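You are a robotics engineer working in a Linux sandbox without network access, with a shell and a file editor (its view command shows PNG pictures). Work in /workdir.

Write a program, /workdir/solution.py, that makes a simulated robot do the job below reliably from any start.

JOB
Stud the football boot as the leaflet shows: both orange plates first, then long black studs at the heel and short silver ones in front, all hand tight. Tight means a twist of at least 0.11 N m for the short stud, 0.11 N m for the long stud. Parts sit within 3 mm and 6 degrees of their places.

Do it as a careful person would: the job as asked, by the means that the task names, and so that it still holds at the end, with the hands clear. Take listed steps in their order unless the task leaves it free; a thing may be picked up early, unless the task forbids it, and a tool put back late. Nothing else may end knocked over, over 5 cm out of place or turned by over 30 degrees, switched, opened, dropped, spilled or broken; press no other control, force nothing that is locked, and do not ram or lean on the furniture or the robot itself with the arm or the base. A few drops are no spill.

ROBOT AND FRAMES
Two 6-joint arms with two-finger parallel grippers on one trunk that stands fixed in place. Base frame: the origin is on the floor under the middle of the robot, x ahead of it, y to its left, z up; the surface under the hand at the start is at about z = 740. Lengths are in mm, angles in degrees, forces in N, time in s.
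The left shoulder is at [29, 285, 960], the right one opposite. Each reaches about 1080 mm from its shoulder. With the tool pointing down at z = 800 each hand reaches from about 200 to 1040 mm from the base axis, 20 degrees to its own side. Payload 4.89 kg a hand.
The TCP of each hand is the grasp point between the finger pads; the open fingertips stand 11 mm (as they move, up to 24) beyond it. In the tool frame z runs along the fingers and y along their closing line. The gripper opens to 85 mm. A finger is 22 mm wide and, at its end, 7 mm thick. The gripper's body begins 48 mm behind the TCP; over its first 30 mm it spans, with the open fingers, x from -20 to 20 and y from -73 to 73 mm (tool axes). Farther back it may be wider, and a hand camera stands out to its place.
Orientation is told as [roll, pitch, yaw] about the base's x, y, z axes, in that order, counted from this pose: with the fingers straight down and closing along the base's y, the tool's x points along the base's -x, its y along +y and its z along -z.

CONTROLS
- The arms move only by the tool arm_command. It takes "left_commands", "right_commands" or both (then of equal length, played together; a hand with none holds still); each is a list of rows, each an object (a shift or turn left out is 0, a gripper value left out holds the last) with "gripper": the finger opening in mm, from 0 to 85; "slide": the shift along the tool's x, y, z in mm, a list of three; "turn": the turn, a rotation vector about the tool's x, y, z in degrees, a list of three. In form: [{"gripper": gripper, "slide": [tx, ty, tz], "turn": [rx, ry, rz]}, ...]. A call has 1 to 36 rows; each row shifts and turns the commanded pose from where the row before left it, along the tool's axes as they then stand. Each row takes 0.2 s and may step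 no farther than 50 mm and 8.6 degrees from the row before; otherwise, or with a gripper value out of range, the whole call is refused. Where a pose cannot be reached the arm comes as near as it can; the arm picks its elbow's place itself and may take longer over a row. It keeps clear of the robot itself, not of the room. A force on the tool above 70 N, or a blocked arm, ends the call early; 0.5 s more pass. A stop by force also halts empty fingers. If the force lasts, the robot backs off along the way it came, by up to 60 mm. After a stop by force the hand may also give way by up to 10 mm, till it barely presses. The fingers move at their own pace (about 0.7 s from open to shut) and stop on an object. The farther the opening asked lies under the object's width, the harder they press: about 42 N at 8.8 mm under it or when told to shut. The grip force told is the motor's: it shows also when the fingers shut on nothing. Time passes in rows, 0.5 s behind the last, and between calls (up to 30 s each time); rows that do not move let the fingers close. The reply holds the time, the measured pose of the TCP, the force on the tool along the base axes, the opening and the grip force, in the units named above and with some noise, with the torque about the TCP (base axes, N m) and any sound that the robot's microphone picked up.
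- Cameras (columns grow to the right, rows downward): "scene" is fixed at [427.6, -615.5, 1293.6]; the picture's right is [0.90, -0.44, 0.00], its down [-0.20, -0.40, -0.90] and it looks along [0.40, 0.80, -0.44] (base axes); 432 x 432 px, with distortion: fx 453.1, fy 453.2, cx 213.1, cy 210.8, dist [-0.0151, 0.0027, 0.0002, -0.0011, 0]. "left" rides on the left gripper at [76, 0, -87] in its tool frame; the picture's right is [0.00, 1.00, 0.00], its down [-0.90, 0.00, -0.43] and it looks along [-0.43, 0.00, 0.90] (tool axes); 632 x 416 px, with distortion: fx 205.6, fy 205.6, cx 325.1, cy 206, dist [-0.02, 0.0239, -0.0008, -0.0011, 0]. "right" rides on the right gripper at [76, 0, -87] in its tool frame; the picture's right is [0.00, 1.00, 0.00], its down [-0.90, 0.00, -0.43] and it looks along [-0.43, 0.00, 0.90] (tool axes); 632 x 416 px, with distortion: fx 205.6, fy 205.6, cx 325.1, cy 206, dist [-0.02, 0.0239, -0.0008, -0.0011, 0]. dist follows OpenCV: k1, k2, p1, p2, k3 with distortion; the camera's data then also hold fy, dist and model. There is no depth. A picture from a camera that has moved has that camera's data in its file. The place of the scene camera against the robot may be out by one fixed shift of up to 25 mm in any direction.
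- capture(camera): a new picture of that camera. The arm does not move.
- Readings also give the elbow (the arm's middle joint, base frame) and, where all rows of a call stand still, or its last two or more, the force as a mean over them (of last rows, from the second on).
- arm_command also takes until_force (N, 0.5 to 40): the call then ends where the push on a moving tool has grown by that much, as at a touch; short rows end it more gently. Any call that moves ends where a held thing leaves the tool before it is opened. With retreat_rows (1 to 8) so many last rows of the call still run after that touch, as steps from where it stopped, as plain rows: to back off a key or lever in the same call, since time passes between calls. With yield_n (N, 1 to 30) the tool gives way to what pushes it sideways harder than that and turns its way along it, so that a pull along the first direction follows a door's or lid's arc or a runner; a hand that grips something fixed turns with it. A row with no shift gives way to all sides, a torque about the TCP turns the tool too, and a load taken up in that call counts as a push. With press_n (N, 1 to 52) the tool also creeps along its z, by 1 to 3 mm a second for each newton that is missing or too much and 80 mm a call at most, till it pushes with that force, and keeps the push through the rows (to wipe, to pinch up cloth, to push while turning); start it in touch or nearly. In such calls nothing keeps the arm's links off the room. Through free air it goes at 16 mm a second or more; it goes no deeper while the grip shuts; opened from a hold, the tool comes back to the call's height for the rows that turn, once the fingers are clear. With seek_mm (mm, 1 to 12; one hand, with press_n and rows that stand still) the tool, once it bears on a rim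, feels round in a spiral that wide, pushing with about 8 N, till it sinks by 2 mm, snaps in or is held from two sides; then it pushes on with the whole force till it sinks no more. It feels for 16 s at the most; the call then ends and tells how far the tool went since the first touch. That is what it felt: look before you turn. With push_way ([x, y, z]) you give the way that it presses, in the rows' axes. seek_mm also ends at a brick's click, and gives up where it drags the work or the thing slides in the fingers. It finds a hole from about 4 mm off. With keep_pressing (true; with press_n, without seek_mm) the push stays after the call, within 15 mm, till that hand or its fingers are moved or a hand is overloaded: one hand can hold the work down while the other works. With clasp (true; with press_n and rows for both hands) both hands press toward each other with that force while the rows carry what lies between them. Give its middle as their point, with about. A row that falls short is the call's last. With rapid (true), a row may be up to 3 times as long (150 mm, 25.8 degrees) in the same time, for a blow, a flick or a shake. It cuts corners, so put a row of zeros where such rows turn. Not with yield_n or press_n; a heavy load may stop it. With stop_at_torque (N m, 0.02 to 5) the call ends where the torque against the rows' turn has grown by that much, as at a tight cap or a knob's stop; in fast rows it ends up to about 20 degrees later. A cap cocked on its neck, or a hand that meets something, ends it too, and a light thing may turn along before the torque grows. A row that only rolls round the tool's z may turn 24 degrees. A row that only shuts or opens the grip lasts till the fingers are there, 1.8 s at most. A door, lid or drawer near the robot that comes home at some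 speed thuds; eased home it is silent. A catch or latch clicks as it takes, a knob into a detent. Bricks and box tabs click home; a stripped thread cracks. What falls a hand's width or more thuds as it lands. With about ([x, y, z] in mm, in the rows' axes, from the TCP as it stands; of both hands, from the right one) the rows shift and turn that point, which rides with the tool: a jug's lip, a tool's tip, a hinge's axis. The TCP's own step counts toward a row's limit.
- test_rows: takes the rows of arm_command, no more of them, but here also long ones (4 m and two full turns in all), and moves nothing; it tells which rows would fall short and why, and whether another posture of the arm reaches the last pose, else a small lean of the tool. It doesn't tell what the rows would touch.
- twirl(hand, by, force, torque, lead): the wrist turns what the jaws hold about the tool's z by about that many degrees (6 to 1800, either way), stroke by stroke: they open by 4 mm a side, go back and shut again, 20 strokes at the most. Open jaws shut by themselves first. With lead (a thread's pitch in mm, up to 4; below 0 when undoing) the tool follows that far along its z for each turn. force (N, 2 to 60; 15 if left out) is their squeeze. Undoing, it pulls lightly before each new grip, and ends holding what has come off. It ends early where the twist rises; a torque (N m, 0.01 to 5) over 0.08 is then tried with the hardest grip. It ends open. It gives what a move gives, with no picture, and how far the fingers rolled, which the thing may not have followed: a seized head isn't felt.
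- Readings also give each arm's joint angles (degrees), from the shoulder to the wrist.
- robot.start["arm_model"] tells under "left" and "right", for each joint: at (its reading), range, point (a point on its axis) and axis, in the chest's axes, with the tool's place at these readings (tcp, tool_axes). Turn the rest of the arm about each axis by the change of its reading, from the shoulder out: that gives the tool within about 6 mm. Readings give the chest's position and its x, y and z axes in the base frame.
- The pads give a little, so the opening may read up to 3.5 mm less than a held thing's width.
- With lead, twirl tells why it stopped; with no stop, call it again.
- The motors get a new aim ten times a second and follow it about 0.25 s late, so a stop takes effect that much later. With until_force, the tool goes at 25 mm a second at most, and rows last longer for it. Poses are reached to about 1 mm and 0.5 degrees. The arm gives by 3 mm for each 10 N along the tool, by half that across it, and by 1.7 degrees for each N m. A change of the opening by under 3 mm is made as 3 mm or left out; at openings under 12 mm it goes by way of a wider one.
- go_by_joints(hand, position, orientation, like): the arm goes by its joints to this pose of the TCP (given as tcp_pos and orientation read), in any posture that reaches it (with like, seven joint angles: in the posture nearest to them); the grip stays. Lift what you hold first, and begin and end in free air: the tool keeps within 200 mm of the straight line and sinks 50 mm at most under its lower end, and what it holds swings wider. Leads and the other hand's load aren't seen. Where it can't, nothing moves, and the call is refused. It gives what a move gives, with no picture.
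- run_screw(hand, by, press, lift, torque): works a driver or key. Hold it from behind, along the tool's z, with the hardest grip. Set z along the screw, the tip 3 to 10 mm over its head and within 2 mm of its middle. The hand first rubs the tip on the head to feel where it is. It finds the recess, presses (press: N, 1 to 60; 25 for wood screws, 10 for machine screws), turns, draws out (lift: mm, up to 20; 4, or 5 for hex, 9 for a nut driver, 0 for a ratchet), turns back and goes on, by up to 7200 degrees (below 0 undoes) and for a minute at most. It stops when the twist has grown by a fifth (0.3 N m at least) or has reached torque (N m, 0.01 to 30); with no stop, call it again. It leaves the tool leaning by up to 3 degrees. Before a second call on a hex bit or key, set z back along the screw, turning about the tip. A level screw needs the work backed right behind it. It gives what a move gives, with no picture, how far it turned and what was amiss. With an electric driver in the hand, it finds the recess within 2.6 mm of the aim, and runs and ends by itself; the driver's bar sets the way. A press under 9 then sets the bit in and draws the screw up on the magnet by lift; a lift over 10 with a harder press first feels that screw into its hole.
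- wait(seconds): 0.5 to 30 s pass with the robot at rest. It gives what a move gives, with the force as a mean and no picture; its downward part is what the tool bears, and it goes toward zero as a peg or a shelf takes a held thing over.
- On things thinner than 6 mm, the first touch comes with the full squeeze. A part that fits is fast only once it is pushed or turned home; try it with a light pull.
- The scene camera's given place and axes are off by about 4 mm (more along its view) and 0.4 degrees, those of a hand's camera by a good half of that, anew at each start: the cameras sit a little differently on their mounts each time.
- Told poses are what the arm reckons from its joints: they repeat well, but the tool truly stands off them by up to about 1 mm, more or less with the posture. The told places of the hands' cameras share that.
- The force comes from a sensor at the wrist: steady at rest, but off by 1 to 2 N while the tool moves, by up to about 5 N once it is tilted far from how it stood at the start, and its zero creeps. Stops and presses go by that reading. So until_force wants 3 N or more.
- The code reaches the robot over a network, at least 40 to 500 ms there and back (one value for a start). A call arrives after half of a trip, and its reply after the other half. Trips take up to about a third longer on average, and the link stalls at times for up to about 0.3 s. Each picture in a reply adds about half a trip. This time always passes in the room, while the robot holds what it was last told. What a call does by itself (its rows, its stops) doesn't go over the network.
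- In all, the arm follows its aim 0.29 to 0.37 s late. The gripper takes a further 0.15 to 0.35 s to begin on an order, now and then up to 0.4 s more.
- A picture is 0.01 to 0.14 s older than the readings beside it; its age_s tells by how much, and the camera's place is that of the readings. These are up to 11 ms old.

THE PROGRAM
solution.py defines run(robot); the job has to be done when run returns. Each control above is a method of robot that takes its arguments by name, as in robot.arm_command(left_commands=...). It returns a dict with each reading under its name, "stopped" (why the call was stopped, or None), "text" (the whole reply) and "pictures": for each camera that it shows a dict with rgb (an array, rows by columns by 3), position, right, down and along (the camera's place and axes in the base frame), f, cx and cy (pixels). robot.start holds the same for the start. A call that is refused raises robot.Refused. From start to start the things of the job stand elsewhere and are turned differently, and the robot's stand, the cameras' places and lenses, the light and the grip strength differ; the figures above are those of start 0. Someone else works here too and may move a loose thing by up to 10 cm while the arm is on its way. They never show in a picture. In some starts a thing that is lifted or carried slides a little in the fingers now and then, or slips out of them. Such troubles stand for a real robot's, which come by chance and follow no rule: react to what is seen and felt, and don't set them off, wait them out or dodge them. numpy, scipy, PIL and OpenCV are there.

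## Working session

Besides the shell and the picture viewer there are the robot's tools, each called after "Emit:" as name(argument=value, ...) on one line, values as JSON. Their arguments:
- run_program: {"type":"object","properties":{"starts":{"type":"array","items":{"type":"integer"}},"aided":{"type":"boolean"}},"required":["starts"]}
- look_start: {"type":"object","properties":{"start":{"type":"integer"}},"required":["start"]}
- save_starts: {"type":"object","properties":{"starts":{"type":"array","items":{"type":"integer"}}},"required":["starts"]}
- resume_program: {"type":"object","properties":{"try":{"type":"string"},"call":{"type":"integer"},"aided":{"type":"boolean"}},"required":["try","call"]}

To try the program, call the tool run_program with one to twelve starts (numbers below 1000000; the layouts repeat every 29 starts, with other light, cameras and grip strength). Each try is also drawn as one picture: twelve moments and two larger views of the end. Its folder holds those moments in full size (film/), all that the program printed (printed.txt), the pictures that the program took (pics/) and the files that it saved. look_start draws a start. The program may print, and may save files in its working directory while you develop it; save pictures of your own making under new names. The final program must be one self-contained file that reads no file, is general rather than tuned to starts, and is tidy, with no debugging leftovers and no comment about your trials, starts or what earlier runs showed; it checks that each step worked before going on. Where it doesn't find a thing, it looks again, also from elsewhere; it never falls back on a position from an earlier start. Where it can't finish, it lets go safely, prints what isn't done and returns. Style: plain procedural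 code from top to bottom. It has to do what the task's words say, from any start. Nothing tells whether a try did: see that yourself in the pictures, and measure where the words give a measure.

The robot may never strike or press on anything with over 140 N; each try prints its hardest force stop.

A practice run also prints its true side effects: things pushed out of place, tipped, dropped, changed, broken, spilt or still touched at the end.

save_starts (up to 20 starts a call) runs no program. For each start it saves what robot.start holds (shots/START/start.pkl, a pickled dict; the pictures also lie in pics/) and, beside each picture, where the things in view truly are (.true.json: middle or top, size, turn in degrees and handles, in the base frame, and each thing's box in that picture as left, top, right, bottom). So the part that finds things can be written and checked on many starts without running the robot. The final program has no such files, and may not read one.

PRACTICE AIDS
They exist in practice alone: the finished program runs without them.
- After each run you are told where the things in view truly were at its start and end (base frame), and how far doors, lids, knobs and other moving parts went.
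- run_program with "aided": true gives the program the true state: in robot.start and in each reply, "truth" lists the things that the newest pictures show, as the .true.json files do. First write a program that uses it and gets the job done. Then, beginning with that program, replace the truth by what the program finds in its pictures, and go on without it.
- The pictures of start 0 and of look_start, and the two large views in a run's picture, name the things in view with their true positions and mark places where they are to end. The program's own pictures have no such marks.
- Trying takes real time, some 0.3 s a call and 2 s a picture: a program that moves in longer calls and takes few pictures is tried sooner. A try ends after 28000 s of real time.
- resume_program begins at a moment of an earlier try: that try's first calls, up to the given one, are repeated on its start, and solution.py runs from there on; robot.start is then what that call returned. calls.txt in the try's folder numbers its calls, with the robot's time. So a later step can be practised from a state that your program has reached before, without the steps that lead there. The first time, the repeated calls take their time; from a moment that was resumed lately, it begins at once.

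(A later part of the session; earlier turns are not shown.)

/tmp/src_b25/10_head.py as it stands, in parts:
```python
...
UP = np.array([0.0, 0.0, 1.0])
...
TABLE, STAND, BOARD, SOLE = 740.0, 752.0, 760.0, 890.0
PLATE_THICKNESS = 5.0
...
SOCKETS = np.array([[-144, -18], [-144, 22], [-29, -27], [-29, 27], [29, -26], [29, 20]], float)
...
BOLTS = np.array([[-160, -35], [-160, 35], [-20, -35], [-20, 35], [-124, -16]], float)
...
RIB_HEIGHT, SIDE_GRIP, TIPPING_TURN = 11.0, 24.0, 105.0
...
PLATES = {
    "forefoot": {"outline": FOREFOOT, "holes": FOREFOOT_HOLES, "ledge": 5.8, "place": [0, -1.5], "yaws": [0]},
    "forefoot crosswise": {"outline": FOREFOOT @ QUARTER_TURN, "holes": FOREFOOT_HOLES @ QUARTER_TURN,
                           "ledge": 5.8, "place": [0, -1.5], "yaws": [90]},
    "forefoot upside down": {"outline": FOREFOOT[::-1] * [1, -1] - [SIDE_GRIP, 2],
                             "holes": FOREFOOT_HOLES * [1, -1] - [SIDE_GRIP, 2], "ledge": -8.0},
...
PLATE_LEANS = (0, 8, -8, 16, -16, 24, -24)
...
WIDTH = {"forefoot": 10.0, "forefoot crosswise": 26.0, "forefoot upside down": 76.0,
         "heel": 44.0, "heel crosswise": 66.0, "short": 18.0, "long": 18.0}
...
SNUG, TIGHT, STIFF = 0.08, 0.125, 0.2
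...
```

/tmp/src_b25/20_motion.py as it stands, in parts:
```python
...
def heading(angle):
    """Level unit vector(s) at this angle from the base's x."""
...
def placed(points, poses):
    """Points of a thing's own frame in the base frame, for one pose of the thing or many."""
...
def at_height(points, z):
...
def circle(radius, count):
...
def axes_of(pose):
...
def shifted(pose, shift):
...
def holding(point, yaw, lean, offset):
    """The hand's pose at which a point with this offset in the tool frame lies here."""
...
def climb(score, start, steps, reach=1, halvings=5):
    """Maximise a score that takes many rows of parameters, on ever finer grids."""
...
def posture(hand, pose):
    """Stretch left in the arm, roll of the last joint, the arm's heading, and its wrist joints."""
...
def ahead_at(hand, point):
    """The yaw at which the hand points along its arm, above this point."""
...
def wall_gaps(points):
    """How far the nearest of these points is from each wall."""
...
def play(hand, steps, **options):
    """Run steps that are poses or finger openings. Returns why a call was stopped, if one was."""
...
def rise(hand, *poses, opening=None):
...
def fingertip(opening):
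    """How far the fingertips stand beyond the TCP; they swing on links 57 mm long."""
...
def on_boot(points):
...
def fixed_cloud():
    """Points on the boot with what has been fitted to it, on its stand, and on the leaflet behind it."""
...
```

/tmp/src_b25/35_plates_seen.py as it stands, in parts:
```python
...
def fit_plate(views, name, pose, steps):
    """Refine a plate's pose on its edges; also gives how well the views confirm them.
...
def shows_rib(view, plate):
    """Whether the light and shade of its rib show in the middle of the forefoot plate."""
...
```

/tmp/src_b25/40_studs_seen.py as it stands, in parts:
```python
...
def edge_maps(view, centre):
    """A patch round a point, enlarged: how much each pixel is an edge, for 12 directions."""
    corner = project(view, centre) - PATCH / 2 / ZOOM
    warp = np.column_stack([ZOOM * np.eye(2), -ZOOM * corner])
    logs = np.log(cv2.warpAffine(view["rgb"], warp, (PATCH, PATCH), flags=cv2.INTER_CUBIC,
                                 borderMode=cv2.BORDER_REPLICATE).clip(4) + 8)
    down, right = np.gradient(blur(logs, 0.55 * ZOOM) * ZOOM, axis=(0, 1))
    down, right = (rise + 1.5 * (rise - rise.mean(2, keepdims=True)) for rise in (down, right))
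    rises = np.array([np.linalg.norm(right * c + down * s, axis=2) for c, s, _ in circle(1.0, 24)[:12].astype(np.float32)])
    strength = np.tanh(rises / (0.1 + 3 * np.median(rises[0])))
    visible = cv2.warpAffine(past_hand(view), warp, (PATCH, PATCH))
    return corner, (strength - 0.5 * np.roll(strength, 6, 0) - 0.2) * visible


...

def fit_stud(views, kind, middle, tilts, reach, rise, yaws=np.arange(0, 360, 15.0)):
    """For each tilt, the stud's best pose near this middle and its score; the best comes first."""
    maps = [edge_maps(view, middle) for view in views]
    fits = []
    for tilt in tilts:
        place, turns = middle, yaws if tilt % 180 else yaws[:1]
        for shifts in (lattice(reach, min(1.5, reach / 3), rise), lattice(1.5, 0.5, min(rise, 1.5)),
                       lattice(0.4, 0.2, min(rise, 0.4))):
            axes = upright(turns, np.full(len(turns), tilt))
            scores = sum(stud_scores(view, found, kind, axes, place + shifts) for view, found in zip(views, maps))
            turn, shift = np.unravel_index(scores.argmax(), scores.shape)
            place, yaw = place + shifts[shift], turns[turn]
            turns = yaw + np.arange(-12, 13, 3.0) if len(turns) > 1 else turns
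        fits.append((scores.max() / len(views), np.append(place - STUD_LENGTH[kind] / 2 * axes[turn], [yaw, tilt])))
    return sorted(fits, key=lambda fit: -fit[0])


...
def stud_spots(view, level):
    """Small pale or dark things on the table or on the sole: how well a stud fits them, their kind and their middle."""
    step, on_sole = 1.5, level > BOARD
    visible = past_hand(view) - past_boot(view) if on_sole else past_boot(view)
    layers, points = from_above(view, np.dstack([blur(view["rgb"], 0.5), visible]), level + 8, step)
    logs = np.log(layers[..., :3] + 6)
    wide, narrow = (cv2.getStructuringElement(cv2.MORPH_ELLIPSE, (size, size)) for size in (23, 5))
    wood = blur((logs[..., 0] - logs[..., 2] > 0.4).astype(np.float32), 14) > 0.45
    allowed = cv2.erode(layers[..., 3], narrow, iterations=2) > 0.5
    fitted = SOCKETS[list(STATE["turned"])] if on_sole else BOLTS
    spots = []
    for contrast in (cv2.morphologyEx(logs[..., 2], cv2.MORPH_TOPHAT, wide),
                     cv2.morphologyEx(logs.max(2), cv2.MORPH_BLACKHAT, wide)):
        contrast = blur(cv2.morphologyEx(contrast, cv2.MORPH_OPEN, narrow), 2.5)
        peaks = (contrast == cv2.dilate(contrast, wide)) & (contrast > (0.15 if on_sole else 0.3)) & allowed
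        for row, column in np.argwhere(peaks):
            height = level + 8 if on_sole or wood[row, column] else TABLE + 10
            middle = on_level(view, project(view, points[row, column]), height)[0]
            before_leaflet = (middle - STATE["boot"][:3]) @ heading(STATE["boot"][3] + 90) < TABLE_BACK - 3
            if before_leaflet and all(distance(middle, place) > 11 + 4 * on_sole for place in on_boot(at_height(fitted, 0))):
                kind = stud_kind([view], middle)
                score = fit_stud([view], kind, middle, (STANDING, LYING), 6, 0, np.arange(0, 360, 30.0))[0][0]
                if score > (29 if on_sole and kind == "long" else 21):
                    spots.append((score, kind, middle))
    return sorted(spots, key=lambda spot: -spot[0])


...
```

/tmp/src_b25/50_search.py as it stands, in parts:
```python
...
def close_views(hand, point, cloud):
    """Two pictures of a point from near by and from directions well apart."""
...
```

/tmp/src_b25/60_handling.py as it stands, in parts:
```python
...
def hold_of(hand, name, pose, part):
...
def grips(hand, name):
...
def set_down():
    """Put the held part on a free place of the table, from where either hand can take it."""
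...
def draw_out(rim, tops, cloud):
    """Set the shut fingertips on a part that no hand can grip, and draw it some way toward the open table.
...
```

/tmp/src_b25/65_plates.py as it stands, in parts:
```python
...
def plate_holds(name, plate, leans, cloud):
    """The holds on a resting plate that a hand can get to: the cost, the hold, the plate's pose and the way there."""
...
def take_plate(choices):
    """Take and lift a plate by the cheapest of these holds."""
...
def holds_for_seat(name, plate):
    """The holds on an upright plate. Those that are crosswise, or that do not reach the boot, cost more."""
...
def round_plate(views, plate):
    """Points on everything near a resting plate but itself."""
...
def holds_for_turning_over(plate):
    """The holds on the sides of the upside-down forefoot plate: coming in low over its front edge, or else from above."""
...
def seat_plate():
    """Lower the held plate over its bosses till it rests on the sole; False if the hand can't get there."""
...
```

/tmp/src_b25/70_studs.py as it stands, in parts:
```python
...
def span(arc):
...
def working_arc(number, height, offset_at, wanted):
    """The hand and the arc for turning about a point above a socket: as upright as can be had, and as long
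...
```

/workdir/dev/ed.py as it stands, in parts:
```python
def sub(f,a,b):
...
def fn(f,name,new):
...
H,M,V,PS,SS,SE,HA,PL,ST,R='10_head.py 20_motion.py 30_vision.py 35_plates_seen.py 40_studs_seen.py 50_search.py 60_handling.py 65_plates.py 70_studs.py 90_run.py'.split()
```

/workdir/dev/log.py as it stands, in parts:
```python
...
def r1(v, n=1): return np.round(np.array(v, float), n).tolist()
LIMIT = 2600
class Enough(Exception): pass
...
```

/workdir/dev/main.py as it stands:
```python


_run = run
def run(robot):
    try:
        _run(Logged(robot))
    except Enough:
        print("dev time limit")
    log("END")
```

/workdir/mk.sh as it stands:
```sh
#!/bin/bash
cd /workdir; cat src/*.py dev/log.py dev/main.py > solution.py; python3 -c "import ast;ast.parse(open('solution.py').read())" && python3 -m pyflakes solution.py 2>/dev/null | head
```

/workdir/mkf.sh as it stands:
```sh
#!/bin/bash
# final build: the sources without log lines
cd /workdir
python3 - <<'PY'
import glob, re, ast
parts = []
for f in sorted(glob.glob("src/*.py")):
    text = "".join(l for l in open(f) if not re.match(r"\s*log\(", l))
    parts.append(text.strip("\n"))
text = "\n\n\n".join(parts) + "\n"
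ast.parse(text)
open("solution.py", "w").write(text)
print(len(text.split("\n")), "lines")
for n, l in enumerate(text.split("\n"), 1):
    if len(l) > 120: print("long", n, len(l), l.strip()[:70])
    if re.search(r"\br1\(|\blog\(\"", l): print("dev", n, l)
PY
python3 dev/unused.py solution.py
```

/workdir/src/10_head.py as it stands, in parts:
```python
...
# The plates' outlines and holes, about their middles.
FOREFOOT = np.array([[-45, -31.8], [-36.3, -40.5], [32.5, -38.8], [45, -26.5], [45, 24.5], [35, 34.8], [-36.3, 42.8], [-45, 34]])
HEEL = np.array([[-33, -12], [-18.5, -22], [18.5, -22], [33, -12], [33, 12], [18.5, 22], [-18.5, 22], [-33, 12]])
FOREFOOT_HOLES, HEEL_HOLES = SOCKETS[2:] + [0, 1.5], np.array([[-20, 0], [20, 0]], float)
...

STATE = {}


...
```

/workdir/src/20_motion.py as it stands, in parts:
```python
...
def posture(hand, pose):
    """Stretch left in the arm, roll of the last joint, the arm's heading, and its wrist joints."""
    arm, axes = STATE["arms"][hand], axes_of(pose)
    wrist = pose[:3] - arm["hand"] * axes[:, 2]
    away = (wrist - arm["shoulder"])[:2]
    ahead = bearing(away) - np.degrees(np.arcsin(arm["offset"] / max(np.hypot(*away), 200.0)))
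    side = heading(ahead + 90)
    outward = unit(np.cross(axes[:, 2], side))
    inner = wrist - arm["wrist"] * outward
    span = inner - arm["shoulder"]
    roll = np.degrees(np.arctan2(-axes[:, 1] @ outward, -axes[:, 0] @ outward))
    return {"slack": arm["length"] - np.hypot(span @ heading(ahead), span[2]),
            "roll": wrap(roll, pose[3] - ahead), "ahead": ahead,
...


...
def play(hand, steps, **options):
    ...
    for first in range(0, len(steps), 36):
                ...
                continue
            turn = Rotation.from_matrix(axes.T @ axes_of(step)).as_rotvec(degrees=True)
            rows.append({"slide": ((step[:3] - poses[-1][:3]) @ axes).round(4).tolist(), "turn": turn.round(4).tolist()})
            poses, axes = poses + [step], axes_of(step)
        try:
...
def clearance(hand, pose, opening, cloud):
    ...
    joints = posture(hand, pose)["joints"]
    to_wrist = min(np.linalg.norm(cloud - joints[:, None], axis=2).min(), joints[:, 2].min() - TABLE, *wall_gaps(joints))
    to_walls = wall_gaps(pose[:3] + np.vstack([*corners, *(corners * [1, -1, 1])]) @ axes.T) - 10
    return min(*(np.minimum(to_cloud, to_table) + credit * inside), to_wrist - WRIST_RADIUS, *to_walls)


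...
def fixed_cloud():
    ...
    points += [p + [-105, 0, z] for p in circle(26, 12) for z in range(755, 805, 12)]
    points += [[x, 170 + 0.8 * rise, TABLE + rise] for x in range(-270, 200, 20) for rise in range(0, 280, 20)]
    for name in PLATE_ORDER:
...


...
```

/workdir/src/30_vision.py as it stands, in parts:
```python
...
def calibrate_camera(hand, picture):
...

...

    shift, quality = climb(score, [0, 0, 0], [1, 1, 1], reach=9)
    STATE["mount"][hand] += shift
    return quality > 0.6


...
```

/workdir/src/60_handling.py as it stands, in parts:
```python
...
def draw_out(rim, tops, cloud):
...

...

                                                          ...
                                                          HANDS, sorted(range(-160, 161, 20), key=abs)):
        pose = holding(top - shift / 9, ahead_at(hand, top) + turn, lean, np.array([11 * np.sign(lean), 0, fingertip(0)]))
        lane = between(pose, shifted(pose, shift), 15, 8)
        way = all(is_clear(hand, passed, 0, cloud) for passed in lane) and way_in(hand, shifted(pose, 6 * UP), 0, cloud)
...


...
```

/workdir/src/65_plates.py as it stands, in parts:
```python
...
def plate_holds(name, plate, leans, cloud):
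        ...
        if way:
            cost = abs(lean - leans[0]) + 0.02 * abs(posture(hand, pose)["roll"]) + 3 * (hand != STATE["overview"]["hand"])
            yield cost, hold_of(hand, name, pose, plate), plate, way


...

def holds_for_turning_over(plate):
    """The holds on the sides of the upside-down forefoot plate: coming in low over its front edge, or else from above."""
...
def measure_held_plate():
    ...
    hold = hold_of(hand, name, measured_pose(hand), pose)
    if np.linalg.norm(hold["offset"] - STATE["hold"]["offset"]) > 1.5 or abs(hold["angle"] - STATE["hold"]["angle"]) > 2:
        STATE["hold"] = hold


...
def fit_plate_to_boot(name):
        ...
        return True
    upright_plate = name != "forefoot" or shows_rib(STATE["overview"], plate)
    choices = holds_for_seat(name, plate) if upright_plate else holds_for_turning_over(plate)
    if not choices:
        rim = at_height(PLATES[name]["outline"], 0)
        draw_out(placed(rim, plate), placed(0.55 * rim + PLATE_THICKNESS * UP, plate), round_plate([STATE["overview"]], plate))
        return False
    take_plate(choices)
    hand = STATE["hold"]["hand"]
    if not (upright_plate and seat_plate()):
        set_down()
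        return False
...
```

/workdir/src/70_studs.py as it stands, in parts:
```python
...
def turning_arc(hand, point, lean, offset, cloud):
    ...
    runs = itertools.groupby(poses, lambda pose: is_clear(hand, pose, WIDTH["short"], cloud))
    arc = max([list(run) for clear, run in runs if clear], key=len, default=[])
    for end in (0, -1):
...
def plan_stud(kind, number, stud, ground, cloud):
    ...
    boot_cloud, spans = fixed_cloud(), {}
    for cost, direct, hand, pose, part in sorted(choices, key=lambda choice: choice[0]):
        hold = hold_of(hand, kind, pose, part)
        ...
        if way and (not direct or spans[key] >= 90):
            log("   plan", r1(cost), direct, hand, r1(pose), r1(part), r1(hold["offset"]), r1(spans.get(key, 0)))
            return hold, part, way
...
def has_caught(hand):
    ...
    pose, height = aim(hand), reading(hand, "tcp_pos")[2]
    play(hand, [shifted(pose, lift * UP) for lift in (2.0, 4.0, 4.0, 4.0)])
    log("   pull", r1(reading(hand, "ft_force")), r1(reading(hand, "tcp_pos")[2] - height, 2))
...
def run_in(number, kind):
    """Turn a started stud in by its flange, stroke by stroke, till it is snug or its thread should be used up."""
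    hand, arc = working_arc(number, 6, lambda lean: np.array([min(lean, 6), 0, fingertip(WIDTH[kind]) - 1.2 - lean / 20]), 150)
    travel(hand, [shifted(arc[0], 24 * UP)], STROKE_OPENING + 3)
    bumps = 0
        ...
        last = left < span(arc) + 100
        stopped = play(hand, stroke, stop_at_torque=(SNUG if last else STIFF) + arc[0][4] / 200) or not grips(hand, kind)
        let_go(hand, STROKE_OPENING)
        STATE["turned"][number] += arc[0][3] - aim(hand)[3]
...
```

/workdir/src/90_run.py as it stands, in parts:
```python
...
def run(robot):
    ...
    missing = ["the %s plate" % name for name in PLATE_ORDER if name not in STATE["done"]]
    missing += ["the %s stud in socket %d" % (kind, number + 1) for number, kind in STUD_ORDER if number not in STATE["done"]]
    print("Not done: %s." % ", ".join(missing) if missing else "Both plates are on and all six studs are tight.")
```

```bash
cd /workdir && cat > /tmp/e1.py <<'EOF'
exec(open('/workdir/dev/ed.py').read())
sub(H,"FOREFOOT = np.array([[-45, -31.8], [-36.3, -40.5], [32.5, -38.8], [45, -26.5], [45, 24.5], [35, 34.8], [-36.3, 42.8], [-45, 34]])",
"FOREFOOT = np.array([[-45, -31.8], [-36.3, -40.5], [32.5, -38.8], [45, -26.5],\n                     [45, 24.5], [35, 34.8], [-36.3, 42.8], [-45, 34]])")
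sub(H,"""STATE = {}
""","""# What the steps share: the robot, its last reply, and what has been seen and done so far.
STATE = {}
""")
sub(M,"""            turn = Rotation.from_matrix(axes.T @ axes_of(step)).as_rotvec(degrees=True)
            rows.append({"slide": ((step[:3] - poses[-1][:3]) @ axes).round(4).tolist(), "turn": turn.round(4).tolist()})
""","""            slide = (step[:3] - poses[-1][:3]) @ axes
            turn = Rotation.from_matrix(axes.T @ axes_of(step)).as_rotvec(degrees=True)
            rows.append({"slide": slide.round(4).tolist(), "turn": turn.round(4).tolist()})
""")
sub(M,"""    to_wrist = min(np.linalg.norm(cloud - joints[:, None], axis=2).min(), joints[:, 2].min() - TABLE, *wall_gaps(joints))
""","""    to_wrist = min(np.linalg.norm(cloud - joints[:, None], axis=2).min(), joints[:, 2].min() - TABLE,
                   *wall_gaps(joints))
""")
sub(M,"""    span = inner - arm["shoulder"]
""","""    stretch = inner - arm["shoulder"]
""")
sub(M,"np.hypot(span @ heading(ahead), span[2])","np.hypot(stretch @ heading(ahead), stretch[2])")
sub(M,"[[x, 170 + 0.8 * rise, TABLE + rise] for x in range(-270, 200, 20) for rise in range(0, 280, 20)]","[[x, 170 + 0.8 * z, TABLE + z] for x in range(-270, 200, 20) for z in range(0, 280, 20)]")
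sub(V,"""    shift, quality = climb(score, [0, 0, 0], [1, 1, 1], reach=9)
    STATE["mount"][hand] += shift
    return quality > 0.6
""","""    STATE["mount"][hand] += climb(score, [0, 0, 0], [1, 1, 1], reach=9)[0]
""")
sub(SS,"""    down, right = (rise + 1.5 * (rise - rise.mean(2, keepdims=True)) for rise in (down, right))
    rises = np.array([np.linalg.norm(right * c + down * s, axis=2) for c, s, _ in circle(1.0, 24)[:12].astype(np.float32)])
    strength = np.tanh(rises / (0.1 + 3 * np.median(rises[0])))
""","""    down, right = (slope + 1.5 * (slope - slope.mean(2, keepdims=True)) for slope in (down, right))
    directions = circle(1.0, 24)[:12].astype(np.float32)
    slopes = np.array([np.linalg.norm(right * c + down * s, axis=2) for c, s, _ in directions])
    strength = np.tanh(slopes / (0.1 + 3 * np.median(slopes[0])))
""")
fn(SS,"lattice",'''
def lattice(reach, step, depth=0.0):
    """A grid of shifts that goes this far to each side, and this far up and down."""
    level, heights = np.arange(-reach, reach + 1e-6, step), np.arange(-depth, depth + 1e-6, step)
    return np.array(list(itertools.product(level, level, heights)))
''')
sub(SS,"def fit_stud(views, kind, middle, tilts, reach, rise, yaws","def fit_stud(views, kind, middle, tilts, reach, depth, yaws")
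sub(SS,"""(lattice(reach, min(1.5, reach / 3), rise), lattice(1.5, 0.5, min(rise, 1.5)),
                       lattice(0.4, 0.2, min(rise, 0.4))):""","""(lattice(reach, min(1.5, reach / 3), depth), lattice(1.5, 0.5, min(depth, 1.5)),
                       lattice(0.4, 0.2, min(depth, 0.4))):""")
sub(SS,"""    fitted = SOCKETS[list(STATE["turned"])] if on_sole else BOLTS
""","""    fitted = on_boot(at_height(SOCKETS[list(STATE["turned"])] if on_sole else BOLTS, 0))
""")
sub(SS,"for place in on_boot(at_height(fitted, 0))):","for place in fitted):")
sub(HA,"""        pose = holding(top - shift / 9, ahead_at(hand, top) + turn, lean, np.array([11 * np.sign(lean), 0, fingertip(0)]))
""","""        tip = np.array([11 * np.sign(lean), 0, fingertip(0)])
        pose = holding(top - shift / 9, ahead_at(hand, top) + turn, lean, tip)
""")
sub(PL,"""            cost = abs(lean - leans[0]) + 0.02 * abs(posture(hand, pose)["roll"]) + 3 * (hand != STATE["overview"]["hand"])
            yield cost, hold_of(hand, name, pose, plate), plate, way
""","""            cost = abs(lean - leans[0]) + 0.02 * abs(posture(hand, pose)["roll"])
            yield cost + 3 * (hand != STATE["overview"]["hand"]), hold_of(hand, name, pose, plate), plate, way
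""")
fn(PL,"holds_for_turning_over",'''
def draw_plate_out(name, plate):
    rim = placed(at_height(PLATES[name]["outline"], 0), plate)
    middle = rim.mean(0)
    draw_out(rim, middle + 0.55 * (rim - middle) + PLATE_THICKNESS * UP, round_plate([STATE["overview"]], middle))


def turn_over(plate):
    """Take the upside-down forefoot plate by its sides, coming in low over its front edge, and tip it over.
    Where no hand can come in low, take it from above and lay it where one can."""
    name, overview = "forefoot upside down", STATE["overview"]
    views = close_views(overview["hand"], plate[:3], fixed_cloud()) + [overview]
    part = fit_plate(views, name, shifted(plate, SIDE_GRIP * heading(plate[3])), [1.5, 1.5, 2, 2, 4, 4])[0]
    part, cloud = part * [1, 1, 1, 1, 0], round_plate(views, plate)
    log("   upside down", r1(part))
    low = [choice for choice in plate_holds(name, part, (-52, -44), cloud) if not choice[1]["reverse"]]
    choices = low or list(plate_holds(name, part, PLATE_LEANS, fixed_cloud()))
    if choices:
        take_plate(choices)
        set_down()
    else:
        draw_plate_out(name, part)
''')
sub(PL,"""    if np.linalg.norm(hold["offset"] - STATE["hold"]["offset"]) > 1.5 or abs(hold["angle"] - STATE["hold"]["angle"]) > 2:
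        STATE["hold"] = hold
""","""    slid, swung = hold["offset"] - STATE["hold"]["offset"], hold["angle"] - STATE["hold"]["angle"]
    if np.linalg.norm(slid) > 1.5 or abs(swung) > 2:
        STATE["hold"] = hold
""")
sub(PL,"""    upright_plate = name != "forefoot" or shows_rib(STATE["overview"], plate)
    choices = holds_for_seat(name, plate) if upright_plate else holds_for_turning_over(plate)
    if not choices:
        rim = at_height(PLATES[name]["outline"], 0)
        draw_out(placed(rim, plate), placed(0.55 * rim + PLATE_THICKNESS * UP, plate), round_plate([STATE["overview"]], plate))
        return False
    take_plate(choices)
    hand = STATE["hold"]["hand"]
    if not (upright_plate and seat_plate()):
""","""    if name == "forefoot" and not shows_rib(STATE["overview"], plate):
        turn_over(plate)
        return False
    choices = holds_for_seat(name, plate)
    if not choices:
        draw_plate_out(name, plate)
        return False
    take_plate(choices)
    hand = STATE["hold"]["hand"]
    if not seat_plate():
""")
sub(ST,"arc = max([list(run) for clear, run in runs if clear], key=len, default=[])","arc = max([list(stretch) for clear, stretch in runs if clear], key=len, default=[])")
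sub(ST,"for cost, direct, hand, pose, part in sorted(","for _, direct, hand, pose, part in sorted(")
sub(ST,'log("   plan", r1(cost), direct','log("   plan", r1(_), direct')
sub(ST,"[shifted(pose, lift * UP) for lift in (2.0, 4.0, 4.0, 4.0)]","[shifted(pose, pull * UP) for pull in (2.0, 4.0, 4.0, 4.0)]")
sub(ST,"""    hand, arc = working_arc(number, 6, lambda lean: np.array([min(lean, 6), 0, fingertip(WIDTH[kind]) - 1.2 - lean / 20]), 150)
""","""    tip = fingertip(WIDTH[kind])
    hand, arc = working_arc(number, 6, lambda lean: np.array([min(lean, 6), 0, tip - 1.2 - lean / 20]), 150)
""")
sub(ST,"""        stopped = play(hand, stroke, stop_at_torque=(SNUG if last else STIFF) + arc[0][4] / 200) or not grips(hand, kind)
""","""        limit = (SNUG if last else STIFF) + arc[0][4] / 200
        stopped = play(hand, stroke, stop_at_torque=limit) or not grips(hand, kind)
""")
sub(R,"""    missing += ["the %s stud in socket %d" % (kind, number + 1) for number, kind in STUD_ORDER if number not in STATE["done"]]
""","""    missing += ["the %s stud in socket %d" % (kind, number + 1)
                for number, kind in STUD_ORDER if number not in STATE["done"]]
""")
EOF
python3 /tmp/e1.py && ./mkf.sh && grep -n "rise=\|rise\b" src/40_studs_seen.py src/35_plates_seen.py src/50_search.py | head
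```

```text
1622 lines
unused top: []
```

```bash
cd /workdir && sed -i 's/^LIMIT = 2600/LIMIT = 4000/' dev/log.py && ./mk.sh; tail -5 solution.py
```

```text
    try:
        _run(Logged(robot))
    except Enough:
        print("dev time limit")
    log("END")
```

Emit:
run_program(starts=[122,123,124,125,126,127,128,129,130,131,132,133], aided=false)

```text
start 122: the program ran to its end; ended at 1473 s after 573 calls; force stops 0; side effects: none; picture: runs/036_start122/film.png
truly, at the start (base frame, mm): forefoot plate middle [681.0, 284.0, 768.0], turned -105.0 degrees; heel plate middle [781.0, 259.0, 762.0], turned -105.0 degrees; short stud middle [771.0, -221.0, 765.0], turned -71.0 degrees; short stud middle [803.0, -316.0, 765.0], turned -71.0 degrees; short stud middle [904.0, -110.0, 750.0], turned -8.0 degrees; short stud middle [838.0, -251.0, 765.0], turned -71.0 degrees; long stud middle [787.0, -268.0, 768.0], turned -71.0 degrees; long stud middle [854.0, -298.0, 768.0], turned -71.0 degrees; plate rest middle [725.0, 274.0, 750.0], turned -105.0 degrees
truly, at the end (base frame, mm): forefoot plate middle [836.0, -12.0, 898.0], turned -90.0 degrees; heel plate middle [838.0, 132.0, 892.0], turned -90.0 degrees; short stud middle [811.0, -41.0, 900.0], turned -110.0 degrees; short stud middle [864.0, 17.0, 900.0], turned -96.0 degrees; short stud middle [857.0, -41.0, 900.0], turned -123.0 degrees; short stud middle [810.0, 17.0, 900.0], turned -86.0 degrees; long stud middle [859.0, 132.0, 903.0], turned -107.0 degrees; long stud middle [819.0, 132.0, 903.0], turned -84.0 degrees
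The short stud in socket 3 bears 0.22 N m.
The short stud in socket 4 bears 0.16 N m.
The short stud in socket 5 bears 0.22 N m.
The short stud in socket 6 bears 0.22 N m.
The long stud in socket 1 bears 0.19 N m.
The long stud in socket 2 bears 0.20 N m.
Both plates are on and all six studs are tight.

start 123: the program ran to its end; ended at 1475 s after 607 calls; force stops 0; side effects: none; picture: runs/036_start123/film.png
truly, at the start (base frame, mm): forefoot plate middle [815.0, 283.0, 768.0], turned -60.0 degrees; heel plate middle [903.0, 335.0, 762.0], turned -60.0 degrees; short stud middle [662.0, -192.0, 765.0], turned -82.0 degrees; short stud middle [676.0, -292.0, 765.0], turned -82.0 degrees; short stud middle [781.0, -168.0, 749.0], turned 105.0 degrees; short stud middle [723.0, -235.0, 765.0], turned -82.0 degrees; long stud middle [669.0, -242.0, 768.0], turned -82.0 degrees; long stud middle [729.0, -284.0, 768.0], turned -82.0 degrees; stud holder middle [696.0, -238.0, 750.0], turned -82.0 degrees
truly, at the end (base frame, mm): forefoot plate middle [836.0, -12.0, 898.0], turned -90.0 degrees; heel plate middle [839.0, 132.0, 892.0], turned -90.0 degrees; short stud middle [811.0, -41.0, 900.0], turned -123.0 degrees; short stud middle [857.0, -41.0, 900.0], turned -121.0 degrees; short stud middle [810.0, 17.0, 900.0], turned 51.0 degrees; short stud middle [864.0, 17.0, 900.0], turned -116.0 degrees; long stud middle [819.0, 132.0, 903.0], turned -104.0 degrees; long stud middle [859.0, 132.0, 903.0], turned -113.0 degrees
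The short stud in socket 3 bears 0.21 N m.
The short stud in socket 4 bears 0.15 N m.
The short stud in socket 5 bears 0.24 N m.
The short stud in socket 6 bears 0.24 N m.
The long stud in socket 1 bears 0.21 N m.
The long stud in socket 2 bears 0.20 N m.
Both plates are on and all six studs are tight.

start 124: the program ran to its end; ended at 1479 s after 613 calls; force stops 0; side effects: none; picture: runs/036_start124/film.png
truly, at the start (base frame, mm): forefoot plate middle [765.0, 297.0, 768.0], turned -129.0 degrees; heel plate middle [846.0, 234.0, 762.0], turned -129.0 degrees; short stud middle [746.0, -243.0, 765.0], turned -121.0 degrees; short stud middle [694.0, -328.0, 765.0], turned -121.0 degrees; short stud middle [865.0, -186.0, 750.0], turned 139.0 degrees; short stud middle [766.0, -313.0, 765.0], turned -121.0 degrees; long stud middle [720.0, -285.0, 768.0], turned -121.0 degrees; long stud middle [740.0, -356.0, 768.0], turned -121.0 degrees; stud holder middle [743.0, -299.0, 750.0], turned -121.0 degrees
truly, at the end (base frame, mm): forefoot plate middle [801.0, -48.0, 898.0], turned -90.0 degrees; heel plate middle [804.0, 97.0, 892.0], turned -90.0 degrees; short stud middle [828.0, -18.0, 900.0], turned -159.0 degrees; short stud middle [775.0, -76.0, 900.0], turned -154.0 degrees; short stud middle [821.0, -76.0, 900.0], turned 177.0 degrees; short stud middle [774.0, -18.0, 900.0], turned -152.0 degrees; long stud middle [823.0, 97.0, 903.0], turned -138.0 degrees; long stud middle [783.0, 97.0, 903.0], turned -139.0 degrees
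The heel plate: stopped in row 15 (left hand): the held thing left the tool; the commanded pose is now the measured one.
The heel plate: it is no longer where it was seen.
The short stud in socket 3 bears 0.23 N m.
The short stud in socket 4 bears 0.20 N m.
The short stud in socket 5 bears 0.21 N m.
The short stud in socket 6 bears 0.23 N m.
The long stud in socket 1 bears 0.17 N m.
The long stud in socket 2 bears 0.19 N m.
Both plates are on and all six studs are tight.

start 125: the program ran to its end; ended at 1625 s after 668 calls; force stops 0; side effects: none; picture: runs/036_start125/film.png
truly, at the start (base frame, mm): forefoot plate middle [701.0, 270.0, 768.0], turned -90.0 degrees; heel plate middle [804.0, 271.0, 762.0], turned -90.0 degrees; short stud middle [760.0, -224.0, 765.0], turned -63.0 degrees; short stud middle [806.0, -313.0, 765.0], turned -63.0 degrees; short stud middle [809.0, -199.0, 765.0], turned -63.0 degrees; short stud middle [831.0, -244.0, 765.0], turned -63.0 degrees; long stud middle [783.0, -268.0, 768.0], turned -63.0 degrees; long stud middle [854.0, -289.0, 768.0], turned -63.0 degrees; plate rest middle [746.0, 271.0, 750.0], turned -90.0 degrees
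truly, at the end (base frame, mm): forefoot plate middle [837.0, -12.0, 898.0], turned -90.0 degrees; heel plate middle [839.0, 132.0, 892.0], turned -90.0 degrees; short stud middle [810.0, 17.0, 900.0], turned -100.0 degrees; short stud middle [857.0, -41.0, 900.0], turned -97.0 degrees; short stud middle [811.0, -41.0, 900.0], turned -102.0 degrees; short stud middle [864.0, 17.0, 900.0], turned -93.0 degrees; long stud middle [859.0, 132.0, 903.0], turned -134.0 degrees; long stud middle [819.0, 132.0, 903.0], turned -76.0 degrees
The short stud in socket 3 bears 0.23 N m.
The short stud in socket 4 bears 0.18 N m.
The short stud in socket 5 bears 0.24 N m.
The short stud in socket 6 bears 0.23 N m.
The long stud in socket 1 bears 0.20 N m.
The long stud for socket 2: stopped in row 11 (left hand): the held thing left the tool; the commanded pose is now the measured one.
The long stud in socket 2 bears 0.19 N m.
Both plates are on and all six studs are tight.

start 126: the program ran to its end; ended at 1240 s after 538 calls; force stops 0; side effects: none; picture: runs/036_start126/film.png
truly, at the start (base frame, mm): forefoot plate middle [725.0, 183.0, 768.0], turned -62.0 degrees; heel plate middle [814.0, 233.0, 762.0], turned -62.0 degrees; short stud middle [641.0, -189.0, 765.0], turned -76.0 degrees; short stud middle [665.0, -286.0, 765.0], turned -76.0 degrees; short stud middle [693.0, -176.0, 765.0], turned -76.0 degrees; short stud middle [705.0, -224.0, 765.0], turned -76.0 degrees; long stud middle [653.0, -237.0, 768.0], turned -76.0 degrees; long stud middle [717.0, -273.0, 768.0], turned -76.0 degrees; stud holder middle [679.0, -231.0, 750.0], turned -76.0 degrees; plate rest middle [763.0, 205.0, 750.0], turned -62.0 degrees
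truly, at the end (base frame, mm): forefoot plate middle [801.0, -47.0, 898.0], turned -90.0 degrees; heel plate middle [804.0, 97.0, 892.0], turned -90.0 degrees; short stud middle [821.0, -76.0, 900.0], turned -97.0 degrees; short stud middle [775.0, -76.0, 900.0], turned -110.0 degrees; short stud middle [774.0, -18.0, 900.0], turned -95.0 degrees; short stud middle [828.0, -18.0, 900.0], turned -116.0 degrees; long stud middle [823.0, 97.0, 903.0], turned -102.0 degrees; long stud middle [783.0, 97.0, 903.0], turned -100.0 degrees
The short stud in socket 3 bears 0.22 N m.
The short stud in socket 4 bears 0.22 N m.
The short stud in socket 5 bears 0.22 N m.
The short stud in socket 6 bears 0.21 N m.
The long stud in socket 1 bears 0.23 N m.
The long stud in socket 2 bears 0.20 N m.
Both plates are on and all six studs are tight.

start 127: the program ran to its end; ended at 1516 s after 655 calls; force stops 0; side effects: none; picture: runs/036_start127/film.png
truly, at the start (base frame, mm): forefoot plate middle [718.0, 148.0, 768.0], turned -84.0 degrees; heel plate middle [820.0, 160.0, 762.0], turned -84.0 degrees; short stud middle [789.0, -228.0, 765.0], turned -87.0 degrees; short stud middle [794.0, -328.0, 765.0], turned -87.0 degrees; short stud middle [843.0, -226.0, 765.0], turned -87.0 degrees; short stud middle [845.0, -276.0, 765.0], turned -87.0 degrees; long stud middle [791.0, -278.0, 768.0], turned -87.0 degrees; long stud middle [880.0, -309.0, 751.0], turned -33.0 degrees; plate rest middle [763.0, 154.0, 750.0], turned -84.0 degrees; stud holder middle [818.0, -277.0, 750.0], turned -87.0 degrees
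truly, at the end (base frame, mm): forefoot plate middle [872.0, -119.0, 898.0], turned -90.0 degrees; heel plate middle [874.0, 27.0, 892.0], turned 90.0 degrees; short stud middle [846.0, -147.0, 900.0], turned -131.0 degrees; short stud middle [845.0, -89.0, 900.0], turned -122.0 degrees; short stud middle [892.0, -147.0, 900.0], turned -155.0 degrees; short stud middle [899.0, -89.0, 900.0], turned -122.0 degrees; long stud middle [854.0, 26.0, 903.0], turned -109.0 degrees; long stud middle [894.0, 26.0, 903.0], turned 146.0 degrees
The short stud in socket 3 bears 0.21 N m.
The short stud in socket 4 bears 0.19 N m.
The short stud in socket 5 bears 0.22 N m.
The short stud in socket 6 bears 0.22 N m.
The long stud in socket 1 bears 0.17 N m.
The long stud in socket 2 bears 0.19 N m.
Both plates are on and all six studs are tight.

start 128: the program ran to its end; ended at 1185 s after 539 calls; force stops 0; side effects: none; picture: runs/036_start128/film.png
truly, at the start (base frame, mm): forefoot plate middle [744.0, 488.0, 768.0], turned -89.0 degrees; heel plate middle [846.0, 491.0, 762.0], turned -89.0 degrees; short stud middle [853.0, -13.0, 765.0], turned -76.0 degrees; short stud middle [877.0, -110.0, 765.0], turned -76.0 degrees; short stud middle [907.0, 106.0, 750.0], turned 16.0 degrees; short stud middle [917.0, -48.0, 765.0], turned -76.0 degrees; long stud middle [865.0, -61.0, 768.0], turned -76.0 degrees; long stud middle [929.0, -97.0, 768.0], turned -76.0 degrees; plate rest middle [788.0, 490.0, 750.0], turned -89.0 degrees
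truly, at the end (base frame, mm): forefoot plate middle [837.0, 200.0, 898.0], turned -90.0 degrees; heel plate middle [838.0, 345.0, 892.0], turned -90.0 degrees; short stud middle [810.0, 229.0, 900.0], turned -113.0 degrees; short stud middle [864.0, 229.0, 900.0], turned -115.0 degrees; short stud middle [857.0, 171.0, 900.0], turned -52.0 degrees; short stud middle [811.0, 171.0, 900.0], turned -117.0 degrees; long stud middle [859.0, 344.0, 903.0], turned -96.0 degrees; long stud middle [819.0, 344.0, 903.0], turned -98.0 degrees
The short stud in socket 3 bears 0.22 N m.
The short stud in socket 4 bears 0.23 N m.
The short stud in socket 5 bears 0.20 N m.
The short stud in socket 6 bears 0.21 N m.
The long stud in socket 1 bears 0.18 N m.
The long stud in socket 2 bears 0.21 N m.
Both plates are on and all six studs are tight.

start 129: the program ran to its end; ended at 1612 s after 703 calls; force stops 0; side effects: none; picture: runs/036_start129/film.png
truly, at the start (base frame, mm): forefoot plate middle [677.0, 328.0, 768.0], turned -58.0 degrees; heel plate middle [763.0, 383.0, 762.0], turned -58.0 degrees; short stud middle [813.0, -132.0, 765.0], turned -98.0 degrees; short stud middle [799.0, -231.0, 765.0], turned -98.0 degrees; short stud middle [907.0, -130.0, 750.0], turned -101.0 degrees; short stud middle [860.0, -189.0, 765.0], turned -98.0 degrees; long stud middle [806.0, -182.0, 768.0], turned -98.0 degrees; long stud middle [853.0, -239.0, 768.0], turned -98.0 degrees
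truly, at the end (base frame, mm): forefoot plate middle [836.0, 59.0, 898.0], turned -90.0 degrees; heel plate middle [838.0, 204.0, 892.0], turned -90.0 degrees; short stud middle [810.0, 88.0, 900.0], turned -120.0 degrees; short stud middle [811.0, 30.0, 900.0], turned -131.0 degrees; short stud middle [857.0, 30.0, 900.0], turned -151.0 degrees; short stud middle [864.0, 88.0, 900.0], turned -125.0 degrees; long stud middle [819.0, 203.0, 903.0], turned -120.0 degrees; long stud middle [859.0, 203.0, 903.0], turned 78.0 degrees
The short stud in socket 3 bears 0.18 N m.
The short stud in socket 4 bears 0.22 N m.
The short stud in socket 5 bears 0.18 N m.
The short stud in socket 6 bears 0.18 N m.
The long stud for socket 1: stopped in row 17 (left hand): the held thing left the tool; the commanded pose is now the measured one.
The long stud in socket 1 bears 0.17 N m.
The long stud for socket 2: stopped in row 10 (left hand): the held thing left the tool; the commanded pose is now the measured one.
The long stud for socket 2: stopped in row 3 (right hand): the held thing left the tool; the commanded pose is now the measured one.
The long stud in socket 2 bears 0.19 N m.
Both plates are on and all six studs are tight.

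start 130: the program ran to its end; ended at 1488 s after 632 calls; force stops 0; side effects: none; picture: runs/036_start130/film.png
truly, at the start (base frame, mm): forefoot plate middle [811.0, 275.0, 768.0], turned -70.0 degrees; heel plate middle [907.0, 312.0, 762.0], turned -70.0 degrees; short stud middle [700.0, -185.0, 765.0], turned -93.0 degrees; short stud middle [694.0, -285.0, 765.0], turned -93.0 degrees; short stud middle [778.0, -145.0, 750.0], turned 140.0 degrees; short stud middle [751.0, -239.0, 765.0], turned -93.0 degrees; long stud middle [697.0, -235.0, 768.0], turned -93.0 degrees; long stud middle [748.0, -288.0, 768.0], turned -93.0 degrees; stud holder middle [724.0, -237.0, 750.0], turned -93.0 degrees; plate rest middle [853.0, 291.0, 750.0], turned -70.0 degrees
truly, at the end (base frame, mm): forefoot plate middle [836.0, -12.0, 898.0], turned -90.0 degrees; heel plate middle [838.0, 133.0, 892.0], turned -90.0 degrees; short stud middle [811.0, -41.0, 900.0], turned -137.0 degrees; short stud middle [857.0, -41.0, 900.0], turned -109.0 degrees; short stud middle [810.0, 17.0, 900.0], turned 91.0 degrees; short stud middle [864.0, 17.0, 900.0], turned -126.0 degrees; long stud middle [859.0, 132.0, 903.0], turned -124.0 degrees; long stud middle [819.0, 132.0, 903.0], turned -107.0 degrees
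The heel plate: it is no longer where it was seen.
The short stud in socket 3 bears 0.23 N m.
The short stud in socket 4 bears 0.18 N m.
The short stud for socket 5: it is not in its socket.
The short stud in socket 5 bears 0.23 N m.
The short stud in socket 6 bears 0.22 N m.
The long stud in socket 1 bears 0.20 N m.
The long stud in socket 2 bears 0.18 N m.
Both plates are on and all six studs are tight.

start 131: the program ran to its end; ended at 1321 s after 539 calls; force stops 0; side effects: none; picture: runs/036_start131/film.png
truly, at the start (base frame, mm): forefoot plate middle [756.0, 366.0, 768.0], turned -76.0 degrees; heel plate middle [855.0, 392.0, 762.0], turned -76.0 degrees; short stud middle [736.0, -36.0, 765.0], turned -90.0 degrees; short stud middle [736.0, -136.0, 765.0], turned -90.0 degrees; short stud middle [902.0, 36.0, 750.0], turned 135.0 degrees; short stud middle [790.0, -86.0, 765.0], turned -90.0 degrees; long stud middle [736.0, -86.0, 768.0], turned -90.0 degrees; long stud middle [790.0, -136.0, 768.0], turned -90.0 degrees
truly, at the end (base frame, mm): forefoot plate middle [836.0, 129.0, 898.0], turned -90.0 degrees; heel plate middle [839.0, 273.0, 892.0], turned -90.0 degrees; short stud middle [864.0, 159.0, 900.0], turned -127.0 degrees; short stud middle [857.0, 101.0, 900.0], turned -124.0 degrees; short stud middle [811.0, 101.0, 900.0], turned 46.0 degrees; short stud middle [810.0, 159.0, 900.0], turned -125.0 degrees; long stud middle [819.0, 274.0, 903.0], turned -112.0 degrees; long stud middle [859.0, 274.0, 903.0], turned -112.0 degrees
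The short stud in socket 3 bears 0.19 N m.
The short stud in socket 4 bears 0.22 N m.
The short stud in socket 5 bears 0.21 N m.
The short stud in socket 6 bears 0.22 N m.
The long stud in socket 1 bears 0.19 N m.
The long stud in socket 2 bears 0.19 N m.
Both plates are on and all six studs are tight.

start 132: the program ran to its end; ended at 1388 s after 641 calls; force stops 0; side effects: none; picture: runs/036_start132/film.png
truly, at the start (base frame, mm): forefoot plate middle [789.0, 261.0, 768.0], turned -82.0 degrees; heel plate middle [891.0, 276.0, 762.0], turned -82.0 degrees; short stud middle [773.0, -121.0, 765.0], turned -89.0 degrees; short stud middle [775.0, -221.0, 765.0], turned -89.0 degrees; short stud middle [827.0, -120.0, 765.0], turned -89.0 degrees; short stud middle [828.0, -170.0, 765.0], turned -89.0 degrees; long stud middle [774.0, -171.0, 768.0], turned -89.0 degrees; long stud middle [829.0, -220.0, 768.0], turned -89.0 degrees
truly, at the end (base frame, mm): forefoot plate middle [871.0, 23.0, 898.0], turned -90.0 degrees; heel plate middle [875.0, 168.0, 892.0], turned -90.0 degrees; short stud middle [899.0, 53.0, 900.0], turned -142.0 degrees; short stud middle [892.0, -5.0, 900.0], turned -123.0 degrees; short stud middle [845.0, 53.0, 900.0], turned -122.0 degrees; short stud middle [846.0, -5.0, 900.0], turned -129.0 degrees; long stud middle [854.0, 168.0, 903.0], turned -114.0 degrees; long stud middle [894.0, 168.0, 903.0], turned -121.0 degrees
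The short stud in socket 3 bears 0.20 N m.
The short stud in socket 4 bears 0.15 N m.
The short stud in socket 5 bears 0.24 N m.
The short stud for socket 6: the fingers missed it.
The short stud in socket 6 bears 0.16 N m.
The long stud in socket 1 bears 0.19 N m.
The long stud in socket 2 bears 0.18 N m.
Both plates are on and all six studs are tight.

start 133: the program ran to its end; ended at 1685 s after 690 calls; force stops 0; side effects: none; picture: runs/036_start133/film.png
truly, at the start (base frame, mm): forefoot plate middle [707.0, 316.0, 768.0], turned -115.0 degrees; heel plate middle [800.0, 273.0, 762.0], turned -115.0 degrees; short stud middle [796.0, -55.0, 765.0], turned -117.0 degrees; short stud middle [750.0, -144.0, 765.0], turned -117.0 degrees; short stud middle [906.0, -111.0, 749.0], turned -149.0 degrees; short stud middle [821.0, -124.0, 765.0], turned -117.0 degrees; long stud middle [773.0, -99.0, 768.0], turned -117.0 degrees; long stud middle [798.0, -169.0, 768.0], turned -117.0 degrees; plate rest middle [748.0, 298.0, 750.0], turned -115.0 degrees
truly, at the end (base frame, mm): forefoot plate middle [871.0, 23.0, 898.0], turned -90.0 degrees; heel plate middle [873.0, 167.0, 892.0], turned -90.0 degrees; short stud middle [899.0, 53.0, 900.0], turned 96.0 degrees; short stud middle [846.0, -5.0, 900.0], turned -162.0 degrees; short stud middle [892.0, -5.0, 900.0], turned -144.0 degrees; short stud middle [845.0, 53.0, 900.0], turned -152.0 degrees; long stud middle [854.0, 168.0, 903.0], turned -148.0 degrees; long stud middle [894.0, 168.0, 903.0], turned -110.0 degrees
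The short stud in socket 3 bears 0.20 N m.
The short stud in socket 4 bears 0.15 N m.
The short stud in socket 5 bears 0.25 N m.
The short stud in socket 6 bears 0.17 N m.
The long stud in socket 1 bears 0.18 N m.
The long stud for socket 2: stopped in row 10 (left hand): the held thing left the tool; the commanded pose is now the measured one.
The long stud in socket 2 bears 0.16 N m.
Both plates are on and all six studs are tight.
```

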